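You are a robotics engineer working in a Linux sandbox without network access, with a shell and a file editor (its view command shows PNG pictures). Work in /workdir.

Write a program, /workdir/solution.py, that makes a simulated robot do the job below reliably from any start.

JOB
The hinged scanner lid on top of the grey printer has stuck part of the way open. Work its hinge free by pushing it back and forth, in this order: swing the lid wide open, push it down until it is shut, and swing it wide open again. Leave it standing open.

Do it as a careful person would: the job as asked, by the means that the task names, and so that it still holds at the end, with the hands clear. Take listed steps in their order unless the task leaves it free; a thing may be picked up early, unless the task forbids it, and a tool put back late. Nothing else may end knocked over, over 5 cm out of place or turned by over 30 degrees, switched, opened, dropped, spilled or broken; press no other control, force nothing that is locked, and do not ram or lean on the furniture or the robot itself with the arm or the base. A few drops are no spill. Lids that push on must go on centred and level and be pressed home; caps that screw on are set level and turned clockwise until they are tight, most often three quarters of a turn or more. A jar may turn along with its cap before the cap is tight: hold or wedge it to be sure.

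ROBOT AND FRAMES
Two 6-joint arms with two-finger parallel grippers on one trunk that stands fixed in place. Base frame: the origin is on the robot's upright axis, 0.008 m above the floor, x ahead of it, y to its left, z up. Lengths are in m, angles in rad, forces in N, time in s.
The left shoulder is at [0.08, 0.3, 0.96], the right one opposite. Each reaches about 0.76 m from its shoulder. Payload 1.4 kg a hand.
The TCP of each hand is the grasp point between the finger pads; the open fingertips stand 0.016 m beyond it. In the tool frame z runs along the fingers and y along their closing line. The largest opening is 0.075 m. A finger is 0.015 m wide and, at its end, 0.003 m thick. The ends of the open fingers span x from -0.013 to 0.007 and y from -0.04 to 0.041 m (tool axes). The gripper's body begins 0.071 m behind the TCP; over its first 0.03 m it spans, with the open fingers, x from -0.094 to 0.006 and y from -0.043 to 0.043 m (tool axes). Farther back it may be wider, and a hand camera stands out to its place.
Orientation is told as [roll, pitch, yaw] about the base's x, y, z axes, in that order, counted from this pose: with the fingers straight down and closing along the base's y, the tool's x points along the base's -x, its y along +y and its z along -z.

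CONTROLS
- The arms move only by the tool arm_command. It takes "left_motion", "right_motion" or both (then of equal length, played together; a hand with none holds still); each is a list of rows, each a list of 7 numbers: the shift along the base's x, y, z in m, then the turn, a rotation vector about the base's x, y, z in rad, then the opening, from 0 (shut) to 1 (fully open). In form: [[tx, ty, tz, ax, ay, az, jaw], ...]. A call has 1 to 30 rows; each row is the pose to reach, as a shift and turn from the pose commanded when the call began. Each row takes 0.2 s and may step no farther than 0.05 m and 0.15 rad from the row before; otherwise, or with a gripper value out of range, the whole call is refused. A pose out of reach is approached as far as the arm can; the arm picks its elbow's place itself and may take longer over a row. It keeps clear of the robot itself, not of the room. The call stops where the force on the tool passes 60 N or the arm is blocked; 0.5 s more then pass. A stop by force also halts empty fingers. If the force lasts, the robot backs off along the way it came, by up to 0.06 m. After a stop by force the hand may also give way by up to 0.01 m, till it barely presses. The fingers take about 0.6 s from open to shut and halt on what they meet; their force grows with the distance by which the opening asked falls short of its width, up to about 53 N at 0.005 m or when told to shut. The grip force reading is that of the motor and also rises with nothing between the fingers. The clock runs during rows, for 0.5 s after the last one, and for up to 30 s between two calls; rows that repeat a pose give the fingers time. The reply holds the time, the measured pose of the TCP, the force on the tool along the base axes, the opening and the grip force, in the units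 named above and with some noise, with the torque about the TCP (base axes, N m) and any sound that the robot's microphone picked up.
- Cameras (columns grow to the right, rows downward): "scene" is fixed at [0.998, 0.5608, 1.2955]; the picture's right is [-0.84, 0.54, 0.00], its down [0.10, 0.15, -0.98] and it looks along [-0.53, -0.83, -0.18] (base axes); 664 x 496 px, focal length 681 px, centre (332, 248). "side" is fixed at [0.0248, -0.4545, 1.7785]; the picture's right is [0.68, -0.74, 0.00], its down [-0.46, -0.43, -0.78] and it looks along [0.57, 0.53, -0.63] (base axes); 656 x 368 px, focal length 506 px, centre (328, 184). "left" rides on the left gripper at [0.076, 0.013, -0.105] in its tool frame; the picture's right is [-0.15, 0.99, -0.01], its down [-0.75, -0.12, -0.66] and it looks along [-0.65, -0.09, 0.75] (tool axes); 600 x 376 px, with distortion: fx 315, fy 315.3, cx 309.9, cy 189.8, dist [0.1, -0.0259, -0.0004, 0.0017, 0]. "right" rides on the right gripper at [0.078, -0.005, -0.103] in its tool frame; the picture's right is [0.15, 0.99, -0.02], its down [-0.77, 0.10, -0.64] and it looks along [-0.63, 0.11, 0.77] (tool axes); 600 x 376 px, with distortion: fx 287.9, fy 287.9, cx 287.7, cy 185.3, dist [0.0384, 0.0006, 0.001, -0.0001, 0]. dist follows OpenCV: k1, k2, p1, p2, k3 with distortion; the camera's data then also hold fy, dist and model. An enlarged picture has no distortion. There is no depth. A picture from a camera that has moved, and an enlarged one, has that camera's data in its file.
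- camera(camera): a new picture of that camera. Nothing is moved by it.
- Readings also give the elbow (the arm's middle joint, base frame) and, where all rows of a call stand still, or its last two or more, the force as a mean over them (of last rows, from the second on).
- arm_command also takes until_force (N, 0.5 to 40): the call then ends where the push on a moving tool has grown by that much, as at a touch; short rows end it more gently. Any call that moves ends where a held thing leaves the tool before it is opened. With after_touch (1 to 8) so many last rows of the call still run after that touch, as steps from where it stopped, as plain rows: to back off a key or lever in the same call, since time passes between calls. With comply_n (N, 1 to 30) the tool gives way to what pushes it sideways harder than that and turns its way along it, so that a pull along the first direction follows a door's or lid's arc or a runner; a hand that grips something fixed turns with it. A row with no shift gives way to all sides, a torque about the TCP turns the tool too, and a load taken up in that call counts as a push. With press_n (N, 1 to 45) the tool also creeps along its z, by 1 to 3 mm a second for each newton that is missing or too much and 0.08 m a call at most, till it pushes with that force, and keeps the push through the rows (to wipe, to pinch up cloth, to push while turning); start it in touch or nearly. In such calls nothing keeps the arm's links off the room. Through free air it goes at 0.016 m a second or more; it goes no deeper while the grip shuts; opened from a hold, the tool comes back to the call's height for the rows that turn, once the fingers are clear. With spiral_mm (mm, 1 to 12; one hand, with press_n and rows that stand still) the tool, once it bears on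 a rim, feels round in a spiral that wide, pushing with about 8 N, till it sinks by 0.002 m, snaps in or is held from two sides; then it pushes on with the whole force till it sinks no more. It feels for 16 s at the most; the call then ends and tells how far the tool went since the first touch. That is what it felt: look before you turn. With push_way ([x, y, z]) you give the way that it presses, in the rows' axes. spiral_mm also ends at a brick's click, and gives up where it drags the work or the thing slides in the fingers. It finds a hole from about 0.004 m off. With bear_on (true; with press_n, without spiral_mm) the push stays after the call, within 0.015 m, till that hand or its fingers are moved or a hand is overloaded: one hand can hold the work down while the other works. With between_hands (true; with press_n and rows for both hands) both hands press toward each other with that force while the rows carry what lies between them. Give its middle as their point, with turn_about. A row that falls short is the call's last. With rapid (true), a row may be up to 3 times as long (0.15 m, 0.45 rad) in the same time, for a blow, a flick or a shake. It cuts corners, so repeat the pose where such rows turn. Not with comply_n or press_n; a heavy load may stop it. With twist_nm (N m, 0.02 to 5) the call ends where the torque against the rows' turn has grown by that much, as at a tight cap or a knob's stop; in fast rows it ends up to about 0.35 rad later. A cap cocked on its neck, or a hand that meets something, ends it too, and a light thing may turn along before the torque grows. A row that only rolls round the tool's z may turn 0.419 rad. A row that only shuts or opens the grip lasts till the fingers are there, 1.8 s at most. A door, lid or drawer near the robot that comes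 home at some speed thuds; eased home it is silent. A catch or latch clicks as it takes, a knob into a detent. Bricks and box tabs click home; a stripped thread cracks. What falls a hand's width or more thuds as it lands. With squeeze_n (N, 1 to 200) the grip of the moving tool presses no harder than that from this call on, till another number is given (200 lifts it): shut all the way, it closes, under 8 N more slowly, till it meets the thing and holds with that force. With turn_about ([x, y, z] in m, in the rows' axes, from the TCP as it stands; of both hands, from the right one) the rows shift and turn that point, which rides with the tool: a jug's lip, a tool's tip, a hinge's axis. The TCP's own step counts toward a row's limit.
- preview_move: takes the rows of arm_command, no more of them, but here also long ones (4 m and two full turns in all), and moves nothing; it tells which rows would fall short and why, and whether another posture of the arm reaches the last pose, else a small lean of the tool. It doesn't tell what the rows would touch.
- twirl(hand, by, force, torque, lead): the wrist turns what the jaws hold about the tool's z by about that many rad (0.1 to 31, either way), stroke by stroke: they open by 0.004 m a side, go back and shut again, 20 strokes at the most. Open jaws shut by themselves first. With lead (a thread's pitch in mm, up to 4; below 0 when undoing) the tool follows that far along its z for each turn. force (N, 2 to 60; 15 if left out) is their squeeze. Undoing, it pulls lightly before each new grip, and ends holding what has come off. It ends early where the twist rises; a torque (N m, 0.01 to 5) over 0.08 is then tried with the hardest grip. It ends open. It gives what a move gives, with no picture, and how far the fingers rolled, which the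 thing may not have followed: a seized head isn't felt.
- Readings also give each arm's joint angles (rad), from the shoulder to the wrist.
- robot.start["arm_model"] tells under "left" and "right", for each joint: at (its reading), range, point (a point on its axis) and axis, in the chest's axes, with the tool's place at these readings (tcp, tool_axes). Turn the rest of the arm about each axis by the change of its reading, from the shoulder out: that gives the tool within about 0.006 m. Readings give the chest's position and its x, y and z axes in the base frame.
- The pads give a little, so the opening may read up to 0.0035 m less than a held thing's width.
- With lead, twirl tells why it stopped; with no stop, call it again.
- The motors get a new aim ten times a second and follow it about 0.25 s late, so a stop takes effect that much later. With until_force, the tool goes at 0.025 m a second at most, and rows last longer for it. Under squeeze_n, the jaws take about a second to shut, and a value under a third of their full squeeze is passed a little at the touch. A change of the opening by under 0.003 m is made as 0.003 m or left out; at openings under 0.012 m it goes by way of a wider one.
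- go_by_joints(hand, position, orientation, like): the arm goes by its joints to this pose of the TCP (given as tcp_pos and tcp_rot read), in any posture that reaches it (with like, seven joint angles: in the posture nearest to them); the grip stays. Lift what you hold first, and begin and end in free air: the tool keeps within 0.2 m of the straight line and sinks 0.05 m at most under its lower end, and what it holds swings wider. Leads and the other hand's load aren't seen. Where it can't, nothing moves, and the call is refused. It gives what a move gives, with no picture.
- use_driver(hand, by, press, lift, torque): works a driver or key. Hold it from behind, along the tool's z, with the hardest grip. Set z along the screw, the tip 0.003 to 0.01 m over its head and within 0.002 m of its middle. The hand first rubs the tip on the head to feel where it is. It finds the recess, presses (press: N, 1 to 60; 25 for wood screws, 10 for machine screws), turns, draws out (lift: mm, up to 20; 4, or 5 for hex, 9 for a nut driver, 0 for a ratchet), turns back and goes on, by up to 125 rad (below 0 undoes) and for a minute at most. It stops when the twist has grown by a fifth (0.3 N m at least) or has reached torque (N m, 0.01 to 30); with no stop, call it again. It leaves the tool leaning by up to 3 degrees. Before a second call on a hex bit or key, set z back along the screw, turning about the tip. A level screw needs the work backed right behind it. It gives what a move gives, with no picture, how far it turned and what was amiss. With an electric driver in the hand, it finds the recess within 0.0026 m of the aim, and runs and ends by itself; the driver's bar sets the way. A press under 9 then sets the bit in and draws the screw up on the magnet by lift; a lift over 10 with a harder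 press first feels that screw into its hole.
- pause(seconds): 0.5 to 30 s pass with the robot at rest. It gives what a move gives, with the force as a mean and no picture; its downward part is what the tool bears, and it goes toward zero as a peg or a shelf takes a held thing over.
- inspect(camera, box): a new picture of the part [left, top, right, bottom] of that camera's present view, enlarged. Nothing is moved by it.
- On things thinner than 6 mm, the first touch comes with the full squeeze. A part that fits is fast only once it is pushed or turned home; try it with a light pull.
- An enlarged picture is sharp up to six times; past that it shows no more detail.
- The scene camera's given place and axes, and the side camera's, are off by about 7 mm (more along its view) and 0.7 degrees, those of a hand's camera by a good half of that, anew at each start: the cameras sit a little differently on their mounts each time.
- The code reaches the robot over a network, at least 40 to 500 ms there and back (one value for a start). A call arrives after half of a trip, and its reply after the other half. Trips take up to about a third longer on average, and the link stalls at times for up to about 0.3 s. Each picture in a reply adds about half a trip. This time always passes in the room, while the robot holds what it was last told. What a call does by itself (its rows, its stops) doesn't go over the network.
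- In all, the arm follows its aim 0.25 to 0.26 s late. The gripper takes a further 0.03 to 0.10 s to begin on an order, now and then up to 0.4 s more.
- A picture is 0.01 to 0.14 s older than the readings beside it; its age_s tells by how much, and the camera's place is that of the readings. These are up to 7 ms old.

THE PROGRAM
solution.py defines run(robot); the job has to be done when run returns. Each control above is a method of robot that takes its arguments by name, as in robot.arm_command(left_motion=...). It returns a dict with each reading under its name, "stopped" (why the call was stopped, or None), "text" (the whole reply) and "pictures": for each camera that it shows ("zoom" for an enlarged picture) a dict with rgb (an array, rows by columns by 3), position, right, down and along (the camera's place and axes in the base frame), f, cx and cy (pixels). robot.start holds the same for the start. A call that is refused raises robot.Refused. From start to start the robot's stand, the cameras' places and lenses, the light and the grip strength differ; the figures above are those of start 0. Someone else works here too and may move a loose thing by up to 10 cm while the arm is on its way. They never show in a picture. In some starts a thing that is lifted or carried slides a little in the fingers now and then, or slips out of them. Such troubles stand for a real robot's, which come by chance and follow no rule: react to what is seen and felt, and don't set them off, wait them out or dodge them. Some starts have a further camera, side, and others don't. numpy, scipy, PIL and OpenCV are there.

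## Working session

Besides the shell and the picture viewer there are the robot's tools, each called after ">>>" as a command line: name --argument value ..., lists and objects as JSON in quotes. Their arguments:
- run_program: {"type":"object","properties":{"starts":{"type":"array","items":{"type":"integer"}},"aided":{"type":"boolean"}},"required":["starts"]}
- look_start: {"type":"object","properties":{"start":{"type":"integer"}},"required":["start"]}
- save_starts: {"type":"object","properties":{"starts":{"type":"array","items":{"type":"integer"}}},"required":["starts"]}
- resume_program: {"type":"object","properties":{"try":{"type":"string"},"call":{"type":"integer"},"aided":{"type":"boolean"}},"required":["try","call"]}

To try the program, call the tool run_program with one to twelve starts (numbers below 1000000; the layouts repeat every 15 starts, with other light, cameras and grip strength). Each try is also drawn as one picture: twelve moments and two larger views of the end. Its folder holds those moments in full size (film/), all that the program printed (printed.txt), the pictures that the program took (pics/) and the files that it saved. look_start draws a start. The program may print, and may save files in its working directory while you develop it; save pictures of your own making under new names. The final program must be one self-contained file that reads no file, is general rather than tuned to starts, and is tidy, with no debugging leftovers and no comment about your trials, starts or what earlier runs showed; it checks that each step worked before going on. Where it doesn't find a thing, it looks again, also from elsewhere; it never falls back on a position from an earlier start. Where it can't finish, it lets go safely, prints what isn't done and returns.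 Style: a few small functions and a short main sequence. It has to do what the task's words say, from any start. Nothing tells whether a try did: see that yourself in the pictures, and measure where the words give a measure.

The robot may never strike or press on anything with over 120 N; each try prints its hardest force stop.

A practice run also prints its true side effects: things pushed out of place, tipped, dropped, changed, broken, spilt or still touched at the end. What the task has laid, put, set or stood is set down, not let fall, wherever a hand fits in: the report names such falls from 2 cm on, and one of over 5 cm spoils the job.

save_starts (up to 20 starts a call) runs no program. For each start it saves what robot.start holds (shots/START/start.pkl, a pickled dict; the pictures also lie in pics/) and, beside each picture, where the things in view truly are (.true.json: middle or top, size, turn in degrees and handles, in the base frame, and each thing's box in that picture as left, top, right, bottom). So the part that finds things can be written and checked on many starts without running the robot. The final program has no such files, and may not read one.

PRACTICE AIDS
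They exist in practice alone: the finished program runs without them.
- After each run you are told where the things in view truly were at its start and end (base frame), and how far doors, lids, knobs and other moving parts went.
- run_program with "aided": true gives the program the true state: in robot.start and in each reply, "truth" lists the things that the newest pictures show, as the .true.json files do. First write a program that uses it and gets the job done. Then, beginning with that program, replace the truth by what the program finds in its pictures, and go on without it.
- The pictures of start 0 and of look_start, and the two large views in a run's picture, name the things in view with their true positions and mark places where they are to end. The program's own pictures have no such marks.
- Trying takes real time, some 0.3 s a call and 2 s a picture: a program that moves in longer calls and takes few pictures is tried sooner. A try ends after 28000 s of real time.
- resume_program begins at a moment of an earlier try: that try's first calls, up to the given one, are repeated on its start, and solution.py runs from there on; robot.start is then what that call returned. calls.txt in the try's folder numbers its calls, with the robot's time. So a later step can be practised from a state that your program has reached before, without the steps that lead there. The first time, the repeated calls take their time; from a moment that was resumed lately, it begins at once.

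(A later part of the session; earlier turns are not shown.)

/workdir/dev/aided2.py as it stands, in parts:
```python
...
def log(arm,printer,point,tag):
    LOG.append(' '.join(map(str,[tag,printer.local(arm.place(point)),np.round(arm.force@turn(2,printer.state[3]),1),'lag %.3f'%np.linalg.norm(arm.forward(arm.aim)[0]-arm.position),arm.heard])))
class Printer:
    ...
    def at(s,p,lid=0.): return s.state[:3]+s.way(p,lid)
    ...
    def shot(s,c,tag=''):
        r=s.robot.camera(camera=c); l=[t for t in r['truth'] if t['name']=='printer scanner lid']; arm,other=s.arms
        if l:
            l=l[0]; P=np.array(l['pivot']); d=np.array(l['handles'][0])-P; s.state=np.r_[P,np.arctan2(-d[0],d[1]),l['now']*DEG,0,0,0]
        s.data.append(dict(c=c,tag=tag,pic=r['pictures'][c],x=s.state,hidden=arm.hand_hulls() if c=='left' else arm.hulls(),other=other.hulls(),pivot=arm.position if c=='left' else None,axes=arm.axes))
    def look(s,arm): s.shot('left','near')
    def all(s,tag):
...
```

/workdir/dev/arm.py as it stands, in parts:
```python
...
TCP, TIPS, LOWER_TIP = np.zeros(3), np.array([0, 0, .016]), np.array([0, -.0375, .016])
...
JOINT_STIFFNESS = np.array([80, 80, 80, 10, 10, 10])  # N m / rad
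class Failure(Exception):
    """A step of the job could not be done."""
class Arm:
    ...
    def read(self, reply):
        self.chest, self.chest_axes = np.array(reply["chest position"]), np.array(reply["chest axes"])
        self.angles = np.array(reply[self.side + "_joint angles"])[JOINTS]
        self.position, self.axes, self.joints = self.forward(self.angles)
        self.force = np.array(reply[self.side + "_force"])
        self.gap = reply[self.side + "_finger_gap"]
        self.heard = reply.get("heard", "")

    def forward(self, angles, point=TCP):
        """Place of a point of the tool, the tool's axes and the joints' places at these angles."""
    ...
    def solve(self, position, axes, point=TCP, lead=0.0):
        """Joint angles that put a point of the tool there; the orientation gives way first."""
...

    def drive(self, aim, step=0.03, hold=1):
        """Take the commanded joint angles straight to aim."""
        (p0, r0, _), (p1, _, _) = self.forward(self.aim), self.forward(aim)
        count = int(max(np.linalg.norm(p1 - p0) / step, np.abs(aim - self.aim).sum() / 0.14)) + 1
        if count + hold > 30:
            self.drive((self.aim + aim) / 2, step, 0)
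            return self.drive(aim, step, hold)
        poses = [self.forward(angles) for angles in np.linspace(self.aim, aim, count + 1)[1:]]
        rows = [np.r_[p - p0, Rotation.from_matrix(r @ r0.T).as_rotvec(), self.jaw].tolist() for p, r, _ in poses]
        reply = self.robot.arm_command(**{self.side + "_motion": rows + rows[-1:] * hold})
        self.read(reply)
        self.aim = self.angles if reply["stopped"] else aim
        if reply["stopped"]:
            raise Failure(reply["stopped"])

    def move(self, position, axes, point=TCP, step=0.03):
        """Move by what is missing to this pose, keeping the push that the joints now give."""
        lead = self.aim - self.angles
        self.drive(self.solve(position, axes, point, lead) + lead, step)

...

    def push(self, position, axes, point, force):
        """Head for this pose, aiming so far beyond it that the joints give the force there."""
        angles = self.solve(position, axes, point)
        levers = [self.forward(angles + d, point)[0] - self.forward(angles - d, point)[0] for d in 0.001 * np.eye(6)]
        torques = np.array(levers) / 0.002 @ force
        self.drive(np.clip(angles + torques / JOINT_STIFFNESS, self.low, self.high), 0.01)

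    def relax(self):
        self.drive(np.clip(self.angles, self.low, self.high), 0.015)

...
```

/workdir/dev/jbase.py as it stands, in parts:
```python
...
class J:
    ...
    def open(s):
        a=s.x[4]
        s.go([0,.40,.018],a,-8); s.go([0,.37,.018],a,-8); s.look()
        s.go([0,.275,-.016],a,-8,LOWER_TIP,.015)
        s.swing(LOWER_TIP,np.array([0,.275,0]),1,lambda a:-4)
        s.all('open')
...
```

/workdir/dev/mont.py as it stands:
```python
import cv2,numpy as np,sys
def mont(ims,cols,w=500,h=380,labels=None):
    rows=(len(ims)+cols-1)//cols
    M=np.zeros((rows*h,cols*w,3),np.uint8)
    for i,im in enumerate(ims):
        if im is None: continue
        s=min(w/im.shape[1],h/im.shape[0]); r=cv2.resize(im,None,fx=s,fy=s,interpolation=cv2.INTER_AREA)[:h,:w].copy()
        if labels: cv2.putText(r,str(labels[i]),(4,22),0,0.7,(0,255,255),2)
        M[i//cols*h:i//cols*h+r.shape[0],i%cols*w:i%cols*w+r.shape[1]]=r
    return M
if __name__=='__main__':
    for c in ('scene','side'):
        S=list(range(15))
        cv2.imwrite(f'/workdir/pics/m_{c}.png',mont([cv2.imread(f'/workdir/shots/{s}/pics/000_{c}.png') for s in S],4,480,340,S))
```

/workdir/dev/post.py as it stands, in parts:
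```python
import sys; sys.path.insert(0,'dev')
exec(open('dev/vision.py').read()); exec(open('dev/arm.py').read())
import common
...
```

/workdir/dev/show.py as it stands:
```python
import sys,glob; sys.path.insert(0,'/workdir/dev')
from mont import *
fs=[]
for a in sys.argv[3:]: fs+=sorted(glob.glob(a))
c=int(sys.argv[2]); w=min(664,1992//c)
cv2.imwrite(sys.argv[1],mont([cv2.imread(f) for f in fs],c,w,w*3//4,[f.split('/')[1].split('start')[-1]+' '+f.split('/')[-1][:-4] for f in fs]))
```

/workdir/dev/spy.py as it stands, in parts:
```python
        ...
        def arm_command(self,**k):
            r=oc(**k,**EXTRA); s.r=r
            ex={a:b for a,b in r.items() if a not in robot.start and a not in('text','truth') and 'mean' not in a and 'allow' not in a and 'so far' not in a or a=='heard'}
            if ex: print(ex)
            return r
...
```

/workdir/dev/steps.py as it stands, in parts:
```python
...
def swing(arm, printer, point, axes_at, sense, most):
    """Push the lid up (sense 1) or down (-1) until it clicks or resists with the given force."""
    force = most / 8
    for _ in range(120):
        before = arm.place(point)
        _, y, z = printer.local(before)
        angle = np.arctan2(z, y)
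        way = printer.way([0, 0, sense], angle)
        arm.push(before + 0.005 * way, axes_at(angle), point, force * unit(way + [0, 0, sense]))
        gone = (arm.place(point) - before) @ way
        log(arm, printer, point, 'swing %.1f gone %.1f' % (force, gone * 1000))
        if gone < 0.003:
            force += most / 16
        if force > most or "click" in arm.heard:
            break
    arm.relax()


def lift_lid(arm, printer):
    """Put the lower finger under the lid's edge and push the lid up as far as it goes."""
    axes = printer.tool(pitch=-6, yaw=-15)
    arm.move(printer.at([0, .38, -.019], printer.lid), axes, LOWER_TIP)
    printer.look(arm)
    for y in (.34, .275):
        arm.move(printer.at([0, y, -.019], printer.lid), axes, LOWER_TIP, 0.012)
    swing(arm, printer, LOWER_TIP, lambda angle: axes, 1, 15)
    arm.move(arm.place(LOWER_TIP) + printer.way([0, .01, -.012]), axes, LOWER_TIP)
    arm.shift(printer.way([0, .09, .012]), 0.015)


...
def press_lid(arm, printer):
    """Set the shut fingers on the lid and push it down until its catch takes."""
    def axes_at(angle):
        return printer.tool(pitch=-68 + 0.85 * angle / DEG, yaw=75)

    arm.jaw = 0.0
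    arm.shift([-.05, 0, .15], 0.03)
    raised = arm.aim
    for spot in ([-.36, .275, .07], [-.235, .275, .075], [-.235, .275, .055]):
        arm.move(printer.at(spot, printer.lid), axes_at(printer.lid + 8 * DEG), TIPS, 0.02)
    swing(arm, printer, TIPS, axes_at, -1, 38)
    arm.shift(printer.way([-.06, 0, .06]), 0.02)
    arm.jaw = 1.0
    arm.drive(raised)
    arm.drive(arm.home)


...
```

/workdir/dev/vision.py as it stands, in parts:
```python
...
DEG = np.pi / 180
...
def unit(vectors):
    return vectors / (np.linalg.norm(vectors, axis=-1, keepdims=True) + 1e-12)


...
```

>>> resume_program --try "021_start1" --call 129 --aided true

```text
start 1: the program ran to its end; ended at 201 s after 14 calls; force stops 0; side effects: printer lid is still touched; picture: runs/023_start1/film.png
truly, at the start (base frame, m): printer scanner lid middle [0.796, -0.01, 1.023], turned to 12.0 degrees (shut 0.0, open 36.0); printer clean button middle [0.454, -0.037, 0.861], slid to -0.0 (shut 0.0, open 0.003); printer power button middle [0.539, 0.062, 0.861], slid to -0.0 (shut 0.0, open 0.003); printer copy button middle [0.48, -0.007, 0.861], slid to -0.0 (shut 0.0, open 0.003); paper stack middle [0.63, 0.049, 0.742], turned -130.0 degrees; printer paper tray middle [0.639, 0.042, 0.731], slid to 0.0 (shut 0.0, open 0.17); dresser top right drawer middle [0.552, -0.032, 0.587], slid to 0.0 (shut 0.0, open 0.304)
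truly, at the end (base frame, m): printer scanner lid middle [0.751, 0.018, 0.995], turned to -0.0 degrees (shut 0.0, open 36.0); printer clean button middle [0.418, -0.019, 0.861], slid to -0.0 (shut 0.0, open 0.003); printer copy button middle [0.444, 0.012, 0.861], slid to -0.0 (shut 0.0, open 0.003); printer scan button middle [0.473, 0.046, 0.861], slid to -0.0 (shut 0.0, open 0.003); printer power button middle [0.502, 0.081, 0.861], slid to -0.0 (shut 0.0, open 0.003); printer middle [0.708, 0.038, 0.834], turned -130.0 degrees; paper stack middle [0.594, 0.069, 0.742], turned -130.0 degrees; printer paper tray middle [0.602, 0.062, 0.731], slid to 0.0 (shut 0.0, open 0.17)
truly, parts that move: printer scanner lid turns from 0 (shut) to 36 (open) degrees: 12 at the start, -0 to 12 on the way, -0 at the end; printer clean button slides from 0 (shut) to 3 (open) mm: -0 at the start, -0 to -0 on the way, -0 at the end; printer power button slides from 0 (shut) to 3 (open) mm: -0 at the start, -0 to -0 on the way, -0 at the end; printer copy button slides from 0 (shut) to 3 (open) mm: -0 at the start, -0 to -0 on the way, -0 at the end; printer paper tray slides from 0 (shut) to 170 (open) mm: 0 at the start, 0 to 0 on the way, 0 at the end; dresser top right drawer slides from 0 (shut) to 304 (open) mm: 0 at the start, 0 to 0 on the way, 0 at the end; printer scan button slides from 0 (shut) to 3 (open) mm: -0 at the start, -0 to -0 on the way, -0 at the end
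30 [-0.232  0.253  0.06 ] [ 3.2  0.4 12.9] lag 0.085  lid 1.9 peak lag 0.193 None
33 [-0.233  0.253  0.06 ] [ 3.6 -0.5 12.6] lag 0.084  lid 1.9 peak lag 0.207 None
36 [-0.233  0.252  0.06 ] [ 3.8 -1.2 14.3] lag 0.084  lid 1.9 peak lag 0.221 None
39 [-0.232  0.254  0.051] [2.4 1.1 8.6] lag 0.077 click lid -0.0 peak lag 0.228 None
42 [-0.232  0.254  0.052] [2.8 0.8 9.4] lag 0.078  lid -0.0 peak lag 0.242 None
46 [-0.218  0.249  0.06 ] [ 1.1 -0.2  3. ] lag 0.000  lid -0.0 peak lag 0.275 stopped in row 12 (right hand): the arm was blocked (hand on something outside); the commanded pose is now the measured one
```

```bash
cd /workdir && python3 - <<'E'
p='dev/arm.py'; s=open(p).read()
a=s.index("    def drive("); b=s.index("    def move(")
s=s[:a]+'''    def follow(self, aims):
        """Command one set of joint angles after the other."""
        p0, r0, _ = self.forward(self.aim)
        rows = [np.r_[p - p0, Rotation.from_matrix(r @ r0.T).as_rotvec(), self.jaw].tolist()
                for p, r, _ in map(self.forward, aims)]
        reply = self.robot.arm_command(**{self.side + "_motion": rows})
        self.read(reply)
        self.aim = self.angles if reply["stopped"] else aims[-1]
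        if reply["stopped"]:
            raise Failure(reply["stopped"])

    def drive(self, aim, step=0.03, hold=1):
        """Take the commanded joint angles straight to aim."""
        way = np.linalg.norm(self.forward(aim)[0] - self.forward(self.aim)[0])
        count = int(max(way / step, np.abs(aim - self.aim).sum() / 0.14)) + 1
        aims = [*np.linspace(self.aim, aim, count + 1)[1:], *[aim] * hold]
        for first in range(0, len(aims), 30):
            self.follow(aims[first:first + 30])

'''+s[b:]
a=s.index("    def push("); b=s.index("    def relax(")
s=s[:a]+'''    def aim_for(self, angles, point, force):
        """What to command so that the arm, held at these angles, gives this force at that point."""
        levers = [self.forward(angles + d, point)[0] - self.forward(angles - d, point)[0] for d in 0.001 * np.eye(6)]
        torques = np.array(levers) / 0.002 @ force
        return np.clip(angles + torques / JOINT_STIFFNESS, self.low, self.high)

    def press(self, point, force):
        """Bear for a moment on what the point touches, and ease off again."""
        ramp = np.linspace(self.aim, self.aim_for(self.angles, point, force), 12)
        self.follow([*ramp[1:], ramp[-1], *ramp[::-1]])

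'''+s[b:]
open(p,'w').write(s)
p='dev/steps.py'; s=open(p).read()
s=s.replace("""        arm.push(before + 0.005 * way, axes_at(angle), point, force * unit(way + [0, 0, sense]))
""","""        ahead = arm.solve(before + 0.005 * way, axes_at(angle), point)
        arm.drive(arm.aim_for(ahead, point, force * unit(way + [0, 0, sense])), 0.01)
""")
s=s.replace("force = most / 8","force = 3.0").replace("force += most / 16","force += 1.5").replace("axes, 1, 15)","axes, 1, 16.5)").replace("pitch=-6, yaw=-15","pitch=-6, yaw=-22")
s=s.replace("""    swing(arm, printer, TIPS, axes_at, -1, 38)
""","""    swing(arm, printer, TIPS, axes_at, -1, 10)
    axes = axes_at(7 * DEG)
    arm.move(printer.at([-.235, .30, .10]), axes, TIPS, 0.02)
    printer.look(arm)
    arm.move(printer.at([-.23, .288, .07]), axes, TIPS, 0.02)
    printer.look(arm)
    arm.move(printer.at([-.23, .288, .03]), axes, TIPS, 0.01)
    printer.look(arm)
    for force in range(15, 46, 5):
        arm.press(TIPS, [0, 0, -force])
        log(arm, printer, TIPS, 'press %d' % force)
        if "click" in arm.heard:
            break
    arm.relax()
""")
open(p,'w').write(s)
p='dev/aided2.py'; s=open(p).read()
s=s.replace("arm,other=s.arms\n","arm,other=s.arms[::-1] if c=='right' else s.arms; hand=c in('left','right')\n").replace("if c=='left' else","if hand else").replace("s.shot('left','near')","s.shot(arm.side,'near')")
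open(p,'w').write(s)
E
cat dev/vision.py dev/arm.py dev/steps.py dev/aided2.py > solution.py
cat > dev/lsum.py <<'E'
import sys,re,glob
for d in sorted(glob.glob('/workdir/runs/%s_*'%sys.argv[1])):
    print(d.split('/')[-1]); blk=[]
    def nums(l): return [float(x) for x in re.findall(r'-?\d+\.?\d*',l)]
    def flush():
        if not blk: return
        k=blk[0].split()[0]; N=[nums(l) for l in blk]
        if k=='swing':
            mv=[n for n in N if n[1]>5]
            print('  swing n%d'%len(N),'moving at',sorted({n[0] for n in mv}),'maxFv %.0f'%max(n[6] for n in N),'lag %.3f'%max(n[8] for n in N),'r %.3f>%.3f'%tuple((n[3]**2+n[4]**2)**.5 for n in(N[0],N[-1])),'u %.3f'%N[-1][2])
        elif k=='draw': print('  draw gap',N[0][1],N[-1][1],'left',N[-1][0],'F %.0f'%sorted(n[6] for n in N)[len(N)//2],'max %.0f'%min(n[6] for n in N),'z',N[0][4])
        elif k=='touch': print('  touch',' '.join('%.0f:%.0f'%(n[1]*1000,n[4]) for n in N),'z',N[-1][2])
        elif k=='up': print('  up',[(n[1],n[2],n[4]) for n in N])
        elif k=='spread': print('  spread',[(n[0],n[2],n[3]) for n in N])
        elif k=='press': print('  ',blk[-1])
        elif k=='relaxed': pass
        else: print('\n'.join(blk))
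        blk.clear()
    for l in open(d+'/log.txt').read().splitlines():
        if blk and l.split()[0]!=blk[0].split()[0]: flush()
        blk.append(re.sub(' +',' ',l))
    flush()
E
```

```text
(no output)
```

>>> run_program --starts '[1,2,6,7,8]' --aided true

```text
start 1: the program ran to its end; ended at 307 s after 215 calls; force stops 0; side effects: none; picture: runs/024_start1/film.png
truly, at the start (base frame, m): printer scanner lid middle [0.796, -0.01, 1.023], turned to 12.0 degrees (shut 0.0, open 36.0); printer clean button middle [0.454, -0.037, 0.861], slid to -0.0 (shut 0.0, open 0.003); printer power button middle [0.539, 0.062, 0.861], slid to -0.0 (shut 0.0, open 0.003); printer copy button middle [0.48, -0.007, 0.861], slid to -0.0 (shut 0.0, open 0.003); paper stack middle [0.63, 0.049, 0.742], turned -130.0 degrees; printer paper tray middle [0.639, 0.042, 0.731], slid to 0.0 (shut 0.0, open 0.17); dresser top right drawer middle [0.552, -0.032, 0.587], slid to 0.0 (shut 0.0, open 0.304)
truly, at the end (base frame, m): printer scanner lid middle [0.782, -0.009, 1.068], turned to 34.7 degrees (shut 0.0, open 36.0); printer clean button middle [0.414, -0.015, 0.861], slid to -0.0 (shut 0.0, open 0.003); printer copy button middle [0.44, 0.015, 0.861], slid to -0.0 (shut 0.0, open 0.003); printer scan button middle [0.469, 0.05, 0.861], slid to -0.0 (shut 0.0, open 0.003); printer power button middle [0.498, 0.084, 0.861], slid to -0.0 (shut 0.0, open 0.003); dresser top right drawer middle [0.552, -0.032, 0.587], slid to 0.0 (shut 0.0, open 0.304); paper stack middle [0.59, 0.072, 0.742], turned -130.0 degrees; printer paper tray middle [0.598, 0.065, 0.731], slid to 0.0001 (shut 0.0, open 0.17)
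truly, parts that move: printer scanner lid turns from 0 (shut) to 36 (open) degrees: 12 at the start, -0 to 34.8 on the way, 34.7 at the end; printer clean button slides from 0 (shut) to 3 (open) mm: -0 at the start, -0 to -0 on the way, -0 at the end; printer power button slides from 0 (shut) to 3 (open) mm: -0 at the start, -0 to -0 on the way, -0 at the end; printer copy button slides from 0 (shut) to 3 (open) mm: -0 at the start, -0 to -0 on the way, -0 at the end; printer paper tray slides from 0 (shut) to 170 (open) mm: 0 at the start, 0 to 0.1 on the way, 0.1 at the end; dresser top right drawer slides from 0 (shut) to 304 (open) mm: 0 at the start, 0 to 0 on the way, 0 at the end; printer scan button slides from 0 (shut) to 3 (open) mm: -0 at the start, -0 to -0 on the way, -0 at the end; dresser top left drawer slides from 0 (shut) to 304 (open) mm: 0 at the start, 0 to 0 on the way, 0 at the end

start 2: the program crashed; ended at 133 s after 81 calls; force stops 0; side effects: none; picture: runs/024_start2/film.png
truly, at the start (base frame, m): printer scanner lid middle [0.779, -0.061, 1.029], turned to 12.0 degrees (shut 0.0, open 36.0); printer scan button middle [0.493, -0.024, 0.867], slid to -0.0 (shut 0.0, open 0.003); printer power button middle [0.522, 0.01, 0.867], slid to -0.0 (shut 0.0, open 0.003); dresser top right drawer middle [0.535, -0.084, 0.593], slid to 0.0 (shut 0.0, open 0.304); paper stack middle [0.614, -0.003, 0.749], turned -130.0 degrees; printer paper tray middle [0.622, -0.01, 0.737], slid to 0.0 (shut 0.0, open 0.17); shredder mode dial middle [0.48, 0.381, 0.464], turned to 0.0 degrees (shut 0.0, open 120.0)
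truly, at the end (base frame, m): printer scanner lid middle [0.765, -0.057, 1.07], turned to 32.2 degrees (shut 0.0, open 36.0); printer clean button middle [0.401, -0.068, 0.867], slid to -0.0 (shut 0.0, open 0.003); printer copy button middle [0.426, -0.037, 0.867], slid to -0.0 (shut 0.0, open 0.003); printer scan button middle [0.455, -0.003, 0.867], slid to -0.0 (shut 0.0, open 0.003); printer power button middle [0.484, 0.032, 0.867], slid to -0.0 (shut 0.0, open 0.003); dresser top right drawer middle [0.535, -0.084, 0.593], slid to 0.0 (shut 0.0, open 0.304); paper stack middle [0.576, 0.02, 0.749], turned -130.0 degrees; printer paper tray middle [0.584, 0.013, 0.737], slid to 0.0004 (shut 0.0, open 0.17); printer middle [0.69, -0.01, 0.841], turned -130.0 degrees
truly, parts that move: printer scanner lid turns from 0 (shut) to 36 (open) degrees: 12 at the start, 12 to 32.2 on the way, 32.2 at the end; printer scan button slides from 0 (shut) to 3 (open) mm: -0 at the start, -0 to -0 on the way, -0 at the end; printer power button slides from 0 (shut) to 3 (open) mm: -0 at the start, -0 to -0 on the way, -0 at the end; dresser top right drawer slides from 0 (shut) to 304 (open) mm: 0 at the start, 0 to 0 on the way, 0 at the end; printer paper tray slides from 0 (shut) to 170 (open) mm: 0 at the start, 0 to 0.6 on the way, 0.4 at the end; shredder mode dial turns from 0 (shut) to 120 (open) degrees: 0 at the start, 0 to 0 on the way, 0 at the end; printer copy button slides from 0 (shut) to 3 (open) mm: -0 at the start, -0 to -0 on the way, -0 at the end; dresser top left drawer slides from 0 (shut) to 304 (open) mm: 0 at the start, 0 to 0 on the way, 0 at the end
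Traceback (most recent call last):
  File "solution.py", line 474, in run
    f(); watch(left,p); p.all(tag)
    ~^^
  File "solution.py", line 472, in <lambda>
    for tag,f in (('open1',lambda:lift_lid(left,p)),('drawn',lambda:draw_forward(left,p,.046)),('open2',lambda:lift_lid(left,p)),('shut',lambda:press_lid(right,p)),('ajar',lambda:release_catch(left,p)),('open3',lambda:lift_lid(left,p))):
                                                                                                               ~~~~~~~~^^^^^^^^
  File "solution.py", line 349, in lift_lid
    swing(arm, printer, LOWER_TIP, lambda angle: axes, 1, 16.5)
    ~~~~~^^^^^^^^^^^^^^^^^^^^^^^^^^^^^^^^^^^^^^^^^^^^^^^^^^^^^^
  File "solution.py", line 331, in swing
    ahead = arm.solve(before + 0.005 * way, axes_at(angle), point)
  File "solution.py", line 257, in solve
    raise Failure("the printer is out of reach")
<run_path>.Failure: the printer is out of reach

start 6: the program ran to its end; ended at 252 s after 167 calls; force stops 0; side effects: none; picture: runs/024_start6/film.png
truly, at the start (base frame, m): printer scanner lid middle [0.798, 0.036, 1.022], turned to 11.0 degrees (shut 0.0, open 36.0); printer power button middle [0.538, 0.09, 0.862], slid to -0.0 (shut 0.0, open 0.003); printer scan button middle [0.511, 0.054, 0.862], slid to -0.0 (shut 0.0, open 0.003); paper stack middle [0.63, 0.084, 0.744], turned -127.0 degrees; printer paper tray middle [0.639, 0.077, 0.732], slid to 0.0 (shut 0.0, open 0.17); dresser top right drawer middle [0.558, -0.002, 0.588], slid to 0.0 (shut 0.0, open 0.304)
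truly, at the end (base frame, m): printer scanner lid middle [0.756, 0.06, 1.006], turned to 4.4 degrees (shut 0.0, open 36.0); printer clean button middle [0.424, 0.003, 0.862], slid to -0.0 (shut 0.0, open 0.003); printer copy button middle [0.447, 0.036, 0.862], slid to -0.0 (shut 0.0, open 0.003); printer scan button middle [0.474, 0.072, 0.862], slid to -0.0 (shut 0.0, open 0.003)
truly, parts that move: printer scanner lid turns from 0 (shut) to 36 (open) degrees: 11 at the start, -0 to 33.4 on the way, 4.4 at the end; printer power button slides from 0 (shut) to 3 (open) mm: -0 at the start, -0 to -0 on the way, -0 at the end; printer scan button slides from 0 (shut) to 3 (open) mm: -0 at the start, -0 to -0 on the way, -0 at the end; printer paper tray slides from 0 (shut) to 170 (open) mm: 0 at the start, 0 to 0.1 on the way, 0 at the end; dresser top right drawer slides from 0 (shut) to 304 (open) mm: 0 at the start, 0 to 0 on the way, 0 at the end; dresser top left drawer slides from 0 (shut) to 304 (open) mm: 0 at the start, 0 to 0 on the way, 0 at the end; printer clean button slides from 0 (shut) to 3 (open) mm: -0 at the start, -0 to -0 on the way, -0 at the end; printer copy button slides from 0 (shut) to 3 (open) mm: -0 at the start, -0 to -0 on the way, -0 at the end

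start 7: the program ran to its end; ended at 305 s after 169 calls; force stops 0; side effects: none; picture: runs/024_start7/film.png
truly, at the start (base frame, m): printer scanner lid middle [0.775, -0.164, 1.033], turned to 12.0 degrees (shut 0.0, open 36.0); printer clean button middle [0.432, -0.161, 0.872], slid to -0.0 (shut 0.0, open 0.003); printer copy button middle [0.46, -0.133, 0.872], slid to -0.0 (shut 0.0, open 0.003); printer scan button middle [0.492, -0.102, 0.872], slid to -0.0 (shut 0.0, open 0.003); printer power button middle [0.524, -0.07, 0.872], slid to -0.0 (shut 0.0, open 0.003); dresser top right drawer middle [0.53, -0.165, 0.598], slid to 0.0 (shut 0.0, open 0.304); paper stack middle [0.615, -0.09, 0.753], turned -135.0 degrees; printer paper tray middle [0.623, -0.098, 0.741], slid to 0.0 (shut 0.0, open 0.17); shredder mode dial middle [0.515, 0.303, 0.469], turned to 0.0 degrees (shut 0.0, open 120.0)
truly, at the end (base frame, m): printer scanner lid middle [0.733, -0.131, 1.016], turned to 4.6 degrees (shut 0.0, open 36.0); printer clean button middle [0.396, -0.136, 0.872], slid to -0.0 (shut 0.0, open 0.003); printer copy button middle [0.424, -0.107, 0.872], slid to -0.0 (shut 0.0, open 0.003); printer scan button middle [0.456, -0.076, 0.872], slid to -0.0 (shut 0.0, open 0.003); printer power button middle [0.488, -0.044, 0.872], slid to -0.0 (shut 0.0, open 0.003); paper stack middle [0.579, -0.064, 0.753], turned -135.0 degrees; printer paper tray middle [0.586, -0.071, 0.741], slid to 0.0 (shut 0.0, open 0.17); dresser top right drawer middle [0.53, -0.165, 0.598], slid to 0.0 (shut 0.0, open 0.304)
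truly, parts that move: printer scanner lid turns from 0 (shut) to 36 (open) degrees: 12 at the start, -0 to 34.5 on the way, 4.6 at the end; printer clean button slides from 0 (shut) to 3 (open) mm: -0 at the start, -0 to -0 on the way, -0 at the end; printer copy button slides from 0 (shut) to 3 (open) mm: -0 at the start, -0 to -0 on the way, -0 at the end; printer scan button slides from 0 (shut) to 3 (open) mm: -0 at the start, -0 to -0 on the way, -0 at the end; printer power button slides from 0 (shut) to 3 (open) mm: -0 at the start, -0 to -0 on the way, -0 at the end; dresser top right drawer slides from 0 (shut) to 304 (open) mm: 0 at the start, 0 to 0 on the way, 0 at the end; printer paper tray slides from 0 (shut) to 170 (open) mm: 0 at the start, 0 to 0 on the way, 0 at the end; shredder mode dial turns from 0 (shut) to 120 (open) degrees: 0 at the start, 0 to 0 on the way, 0 at the end

start 8: the program ran to its end; ended at 245 s after 164 calls; force stops 0; side effects: none; picture: runs/024_start8/film.png
truly, at the start (base frame, m): printer scanner lid middle [0.775, -0.102, 1.038], turned to 13.7 degrees (shut 0.0, open 36.0); printer clean button middle [0.432, -0.124, 0.872], slid to -0.0 (shut 0.0, open 0.003); printer copy button middle [0.458, -0.094, 0.872], slid to -0.0 (shut 0.0, open 0.003); printer scan button middle [0.488, -0.06, 0.872], slid to -0.0 (shut 0.0, open 0.003); dresser top right drawer middle [0.53, -0.12, 0.598], slid to 0.0 (shut 0.0, open 0.304); paper stack middle [0.609, -0.04, 0.754], turned -131.0 degrees; printer paper tray middle [0.617, -0.047, 0.742], slid to 0.0 (shut 0.0, open 0.17); shredder mode dial middle [0.48, 0.346, 0.469], turned to 0.0 degrees (shut 0.0, open 120.0)
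truly, at the end (base frame, m): printer scanner lid middle [0.732, -0.073, 1.017], turned to 4.5 degrees (shut 0.0, open 36.0); printer clean button middle [0.396, -0.099, 0.872], slid to -0.0 (shut 0.0, open 0.003); printer copy button middle [0.423, -0.069, 0.872], slid to -0.0 (shut 0.0, open 0.003); printer scan button middle [0.452, -0.035, 0.872], slid to -0.0 (shut 0.0, open 0.003); printer power button middle [0.482, -0.001, 0.872], slid to -0.0 (shut 0.0, open 0.003); dresser top right drawer middle [0.53, -0.12, 0.598], slid to 0.0 (shut 0.0, open 0.304); paper stack middle [0.574, -0.016, 0.754], turned -131.0 degrees; printer paper tray middle [0.582, -0.023, 0.742], slid to 0.0 (shut 0.0, open 0.17)
truly, parts that move: printer scanner lid turns from 0 (shut) to 36 (open) degrees: 13.7 at the start, -0 to 33.5 on the way, 4.5 at the end; printer clean button slides from 0 (shut) to 3 (open) mm: -0 at the start, -0 to -0 on the way, -0 at the end; printer copy button slides from 0 (shut) to 3 (open) mm: -0 at the start, -0 to -0 on the way, -0 at the end; printer scan button slides from 0 (shut) to 3 (open) mm: -0 at the start, -0 to -0 on the way, -0 at the end; dresser top right drawer slides from 0 (shut) to 304 (open) mm: 0 at the start, 0 to 0 on the way, 0 at the end; printer paper tray slides from 0 (shut) to 170 (open) mm: 0 at the start, 0 to 0 on the way, 0 at the end; shredder mode dial turns from 0 (shut) to 120 (open) degrees: 0 at the start, 0 to 0 on the way, 0 at the end; dresser top left drawer slides from 0 (shut) to 304 (open) mm: 0 at the start, 0 to 0 on the way, 0 at the end
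```

```bash
cd /workdir && python3 dev/lsum.py $(ls runs | tail -1 | cut -c1-3)
```

```text
024_start1
== view lid 12.0 mid [0. 0. 0.] yaw 0.0
  swing n15 moving at [3.0, 13.5] maxFv 13 lag 0.214 r 0.276>0.277 u 0.002
== open1 lid 21.4 mid [ 0. -0. 0.] yaw -0.0
  draw gap 0.013 0.012 left -3.0 F -17 max -22 z -0.108
== drawn lid 21.1 mid [-0.008 0.047 0. ] yaw 0.4
  swing n22 moving at [3.0, 12.0] maxFv 12 lag 0.200 r 0.277>0.290 u 0.001
== open2 lid 34.8 mid [-0.008 0.047 0. ] yaw 0.4
  swing n26 moving at [3.0, 4.5] maxFv 1 lag 0.058 r 0.267>0.267 u -0.251
   press 40 [-0.227 0.289 0.032] [ 0.1 -0.3 3. ] lag 0.009 click
== shut lid -0.0 mid [-0.008 0.047 0. ] yaw 0.4
  touch 317:3 314:2 312:3 311:3 309:3 307:4 305:4 302:4 301:4 299:4 297:4 296:5 296:10 z -0.018
  up [(0.296, -0.017, 6.8), (0.295, -0.016, 2.6), (0.295, -0.011, -0.6)]
  touch 295:2 296:6 294:7 293:8 292:11 z -0.011
  spread [(0.0112, 0.292, -0.006), (0.0206, 0.292, -0.003), (0.0364, 0.292, 0.006), (0.0508, 0.292, 0.012)]
== ajar lid 9.2 mid [-0.008 0.046 0. ] yaw 0.2
  swing n21 moving at [3.0, 13.5] maxFv 13 lag 0.200 r 0.274>0.291 u 0.001
== open3 lid 34.7 mid [-0.008 0.047 0. ] yaw 0.4
024_start2
== view lid 12.0 mid [0. 0. 0.] yaw 0.0
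  swing n16 moving at [3.0, 12.0] maxFv 18 lag 0.220 r 0.291>0.289 u 0.005
== open1 lid 21.4 mid [ 0. -0. 0.] yaw -0.0
  draw gap 0.0118 0.0115 left -1.6 F -22 max -28 z -0.125
== drawn lid 21.1 mid [-0.007 0.044 0. ] yaw 0.7
  swing n16 moving at [3.0, 12.0] maxFv 10 lag 0.147 r 0.289>0.767 u -0.071
024_start6
== view lid 11.0 mid [-0. 0. 0.] yaw 0.0
  swing n17 moving at [3.0, 13.5] maxFv 10 lag 0.211 r 0.276>0.277 u 0.002
== open1 lid 21.4 mid [ 0. -0. 0.] yaw -0.0
  draw gap 0.0129 0.0122 left 0.5 F -22 max -24 z -0.109
== drawn lid 21.1 mid [-0.007 0.041 0. ] yaw 0.4
  swing n15 moving at [3.0, 13.5] maxFv 12 lag 0.197 r 0.277>0.295 u 0.002
== open2 lid 33.4 mid [-0.007 0.041 0. ] yaw 0.4
  swing n23 moving at [4.5] maxFv 3 lag 0.060 r 0.272>0.260 u -0.254
   press 15 [-0.225 0.29 0.043] [-2.6 0.1 3.8] lag 0.020 click
== shut lid -0.0 mid [-0.006 0.041 0. ] yaw 0.3
  touch 316:3 314:4 312:4 309:3 308:3 306:0 304:3 302:3 301:4 299:8 299:9 299:13 z -0.018
  up [(0.299, -0.017, 9.4), (0.299, -0.016, 5.1), (0.299, -0.014, 2.8)]
  touch 299:6 299:8 299:12 z -0.015
  spread [(0.0107, 0.299, -0.018), (0.0222, 0.299, -0.02), (0.037, 0.299, -0.022), (0.0522, 0.298, -0.014)]
== ajar lid 4.4 mid [-0.007 0.041 0. ] yaw 0.3
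024_start7
== view lid 12.0 mid [0. 0. 0.] yaw 0.0
  swing n17 moving at [3.0, 12.0] maxFv 16 lag 0.240 r 0.275>0.279 u 0.003
== open1 lid 21.4 mid [ 0. -0. 0.] yaw -0.0
  draw gap 0.0123 0.0112 left -1.5 F -23 max -27 z -0.102
== drawn lid 21.1 mid [-0.007 0.045 0. ] yaw 0.4
  swing n16 moving at [3.0, 13.5] maxFv 14 lag 0.223 r 0.278>0.299 u 0.001
== open2 lid 34.4 mid [-0.007 0.045 0. ] yaw 0.4
  swing n25 moving at [4.5] maxFv 2 lag 0.053 r 0.276>0.264 u -0.237
   press 15 [-0.229 0.291 0.047] [-1.2 -0.9 8.8] lag 0.022 click
== shut lid -0.0 mid [-0.007 0.045 0. ] yaw 0.4
  touch 317:4 315:4 312:4 311:4 308:3 307:5 305:6 302:4 300:6 298:4 296:6 296:8 296:15 z -0.018
  up [(0.296, -0.017, 11.4), (0.296, -0.016, 6.4), (0.296, -0.015, 1.8)]
  touch 296:4 296:9 296:15 z -0.015
  spread [(0.0109, 0.296, -0.021), (0.021, 0.297, -0.024), (0.0378, 0.295, -0.015), (0.0518, 0.295, -0.009)]
== ajar lid 4.6 mid [-0.006 0.045 0. ] yaw 0.3
024_start8
== view lid 13.7 mid [0. 0. 0.] yaw 0.0
  swing n17 moving at [3.0, 12.0] maxFv 12 lag 0.231 r 0.278>0.283 u 0.001
== open1 lid 21.4 mid [-0. -0. 0.] yaw 0.1
  draw gap 0.0139 0.0119 left 0.6 F -15 max -17 z -0.094
== drawn lid 21.2 mid [-0.006 0.043 0. ] yaw -0.4
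  swing n16 moving at [3.0, 13.5] maxFv 14 lag 0.220 r 0.280>0.287 u 0.000
== open2 lid 33.5 mid [-0.006 0.043 0. ] yaw -0.2
  swing n24 moving at [3.0, 4.5] maxFv 2 lag 0.052 r 0.266>0.267 u -0.242
   press 20 [-0.228 0.29 0.034] [-3. 1.8 0.6] lag 0.008 click
== shut lid -0.0 mid [-0.006 0.043 0. ] yaw -0.3
  touch 317:4 315:4 313:3 311:4 308:4 307:4 306:6 306:11 z -0.018
  up [(0.305, -0.016, 3.6), (0.305, -0.016, 4.0), (0.305, -0.011, 1.4)]
  touch 305:5 305:9 305:13 z -0.011
  spread [(0.0109, 0.306, -0.017), (0.0184, 0.305, -0.015), (0.0371, 0.304, -0.005), (0.052, 0.303, 0.001)]
== ajar lid 4.5 mid [-0.005 0.042 0. ] yaw -0.5
```

```bash
cd /workdir && sed 's/  */ /g; s/0\.\([0-9][0-9][0-9]\)/.\1/g; s/[][]//g; s/swing/s/; s/gone /g/; s/lag /L/' runs/024_start2/log.txt | sed -n '2,5p;19,22p;33,50p'; ls runs/024_start2/pics/*left.png | tr '\n' ' '; python3 dev/show.py /tmp/a.png 2 $(ls runs/024_start2/pics/*left.png | sed -n '2p;3p;5p') $(ls runs/024_start1/pics/*right.png | tail -3)
```

```text
s 3.0 g5.6 .003 .286 .052  1.9 -0.9 -3.3 L.037 
s 3.0 g1.0 .004 .286 .053  0.5 0. -5.4 L.042 
s 4.5 g-0.5 .004 .286 .052 -0. 2.6 -7.  L.063 
s 6.0 g1.6 .004 .286 .054 -0.5 4. -7.7 L.080 
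draw 46.0 gap .0118  .015 .368 -.125  0.4 1.9 -0.5 L.000 
draw 43.9 gap .0118  .016 0.37 -.126  1.7 -5.6 0.1 L.004 
draw 44.0 gap .0118  .017 0.37 -.125  5.8 -17.3 -0.6 L.008 
draw 42.9 gap .0115  .018 0.37 -.125  6.3 -22.9 -2.3 L.012 
relaxed  0.01 .414 -.127  1. -3.3 -0.2 L.002 
== drawn lid 21.1 mid -.007 .044 0.  yaw 0.7
s 3.0 g8.9 .003 .271 .099  0.4 3.2 -3.4 L.033 
s 3.0 g-0.5 .002 .271 .098 -2.7 10.1 -6.3 L.042 
s 4.5 g0.4 .002 .271 .099 -0.1 2.9 -2.  L.060 
s 6.0 g1.6 .002 .271 0.1   0.1 3.3 -6.7 L.077 
s 7.5 g-0.6 .002 0.27 0.1  -0.8 5.5 -8.7 L.098 
s 9.0 g2.0 .002 0.27 .102  -2.3 9.5 -11.8 L.114 
s 10.5 g2.5 .003 0.27 .104  -0.4 3.7 -12.5 L.133 
s 12.0 g7.6 .002 .267 .111  -0.9 4.2 -12.4 L.147 
s 12.0 g8.7 .002 .263 .119  -1.4 4. -12.2 L.146 
s 12.0 g12.0 .002 .261 .131  -3.1 5.5 -13.4 L.143 
s 12.0 g14.2 .003 .258 .146  -2. 5.1 -12.  L.141 
s 12.0 g127.3 -.002 .267 .297 -0.6 2.3 -2.8 L.010 
s 12.0 g69.5 -.017 .285 .421  1. -5.4 3.1 L.008 
s 12.0 g20.2 -.037 .329 .523 -0.2 -2.8 4.6 L.002 
s 12.0 g-5.9 -.053 .377 .588 -0.5 0.9 -0.6 L.002 
s 13.5 g-17.8 -.071 .429 .636 -0.7 0.5 1.1 L.003 
runs/024_start2/pics/000_left.png runs/024_start2/pics/007_left.png runs/024_start2/pics/011_left.png runs/024_start2/pics/041_left.png runs/024_start2/pics/045_left.png runs/024_start2/pics/074_left.png runs/024_start2/pics/078_left.png 
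```

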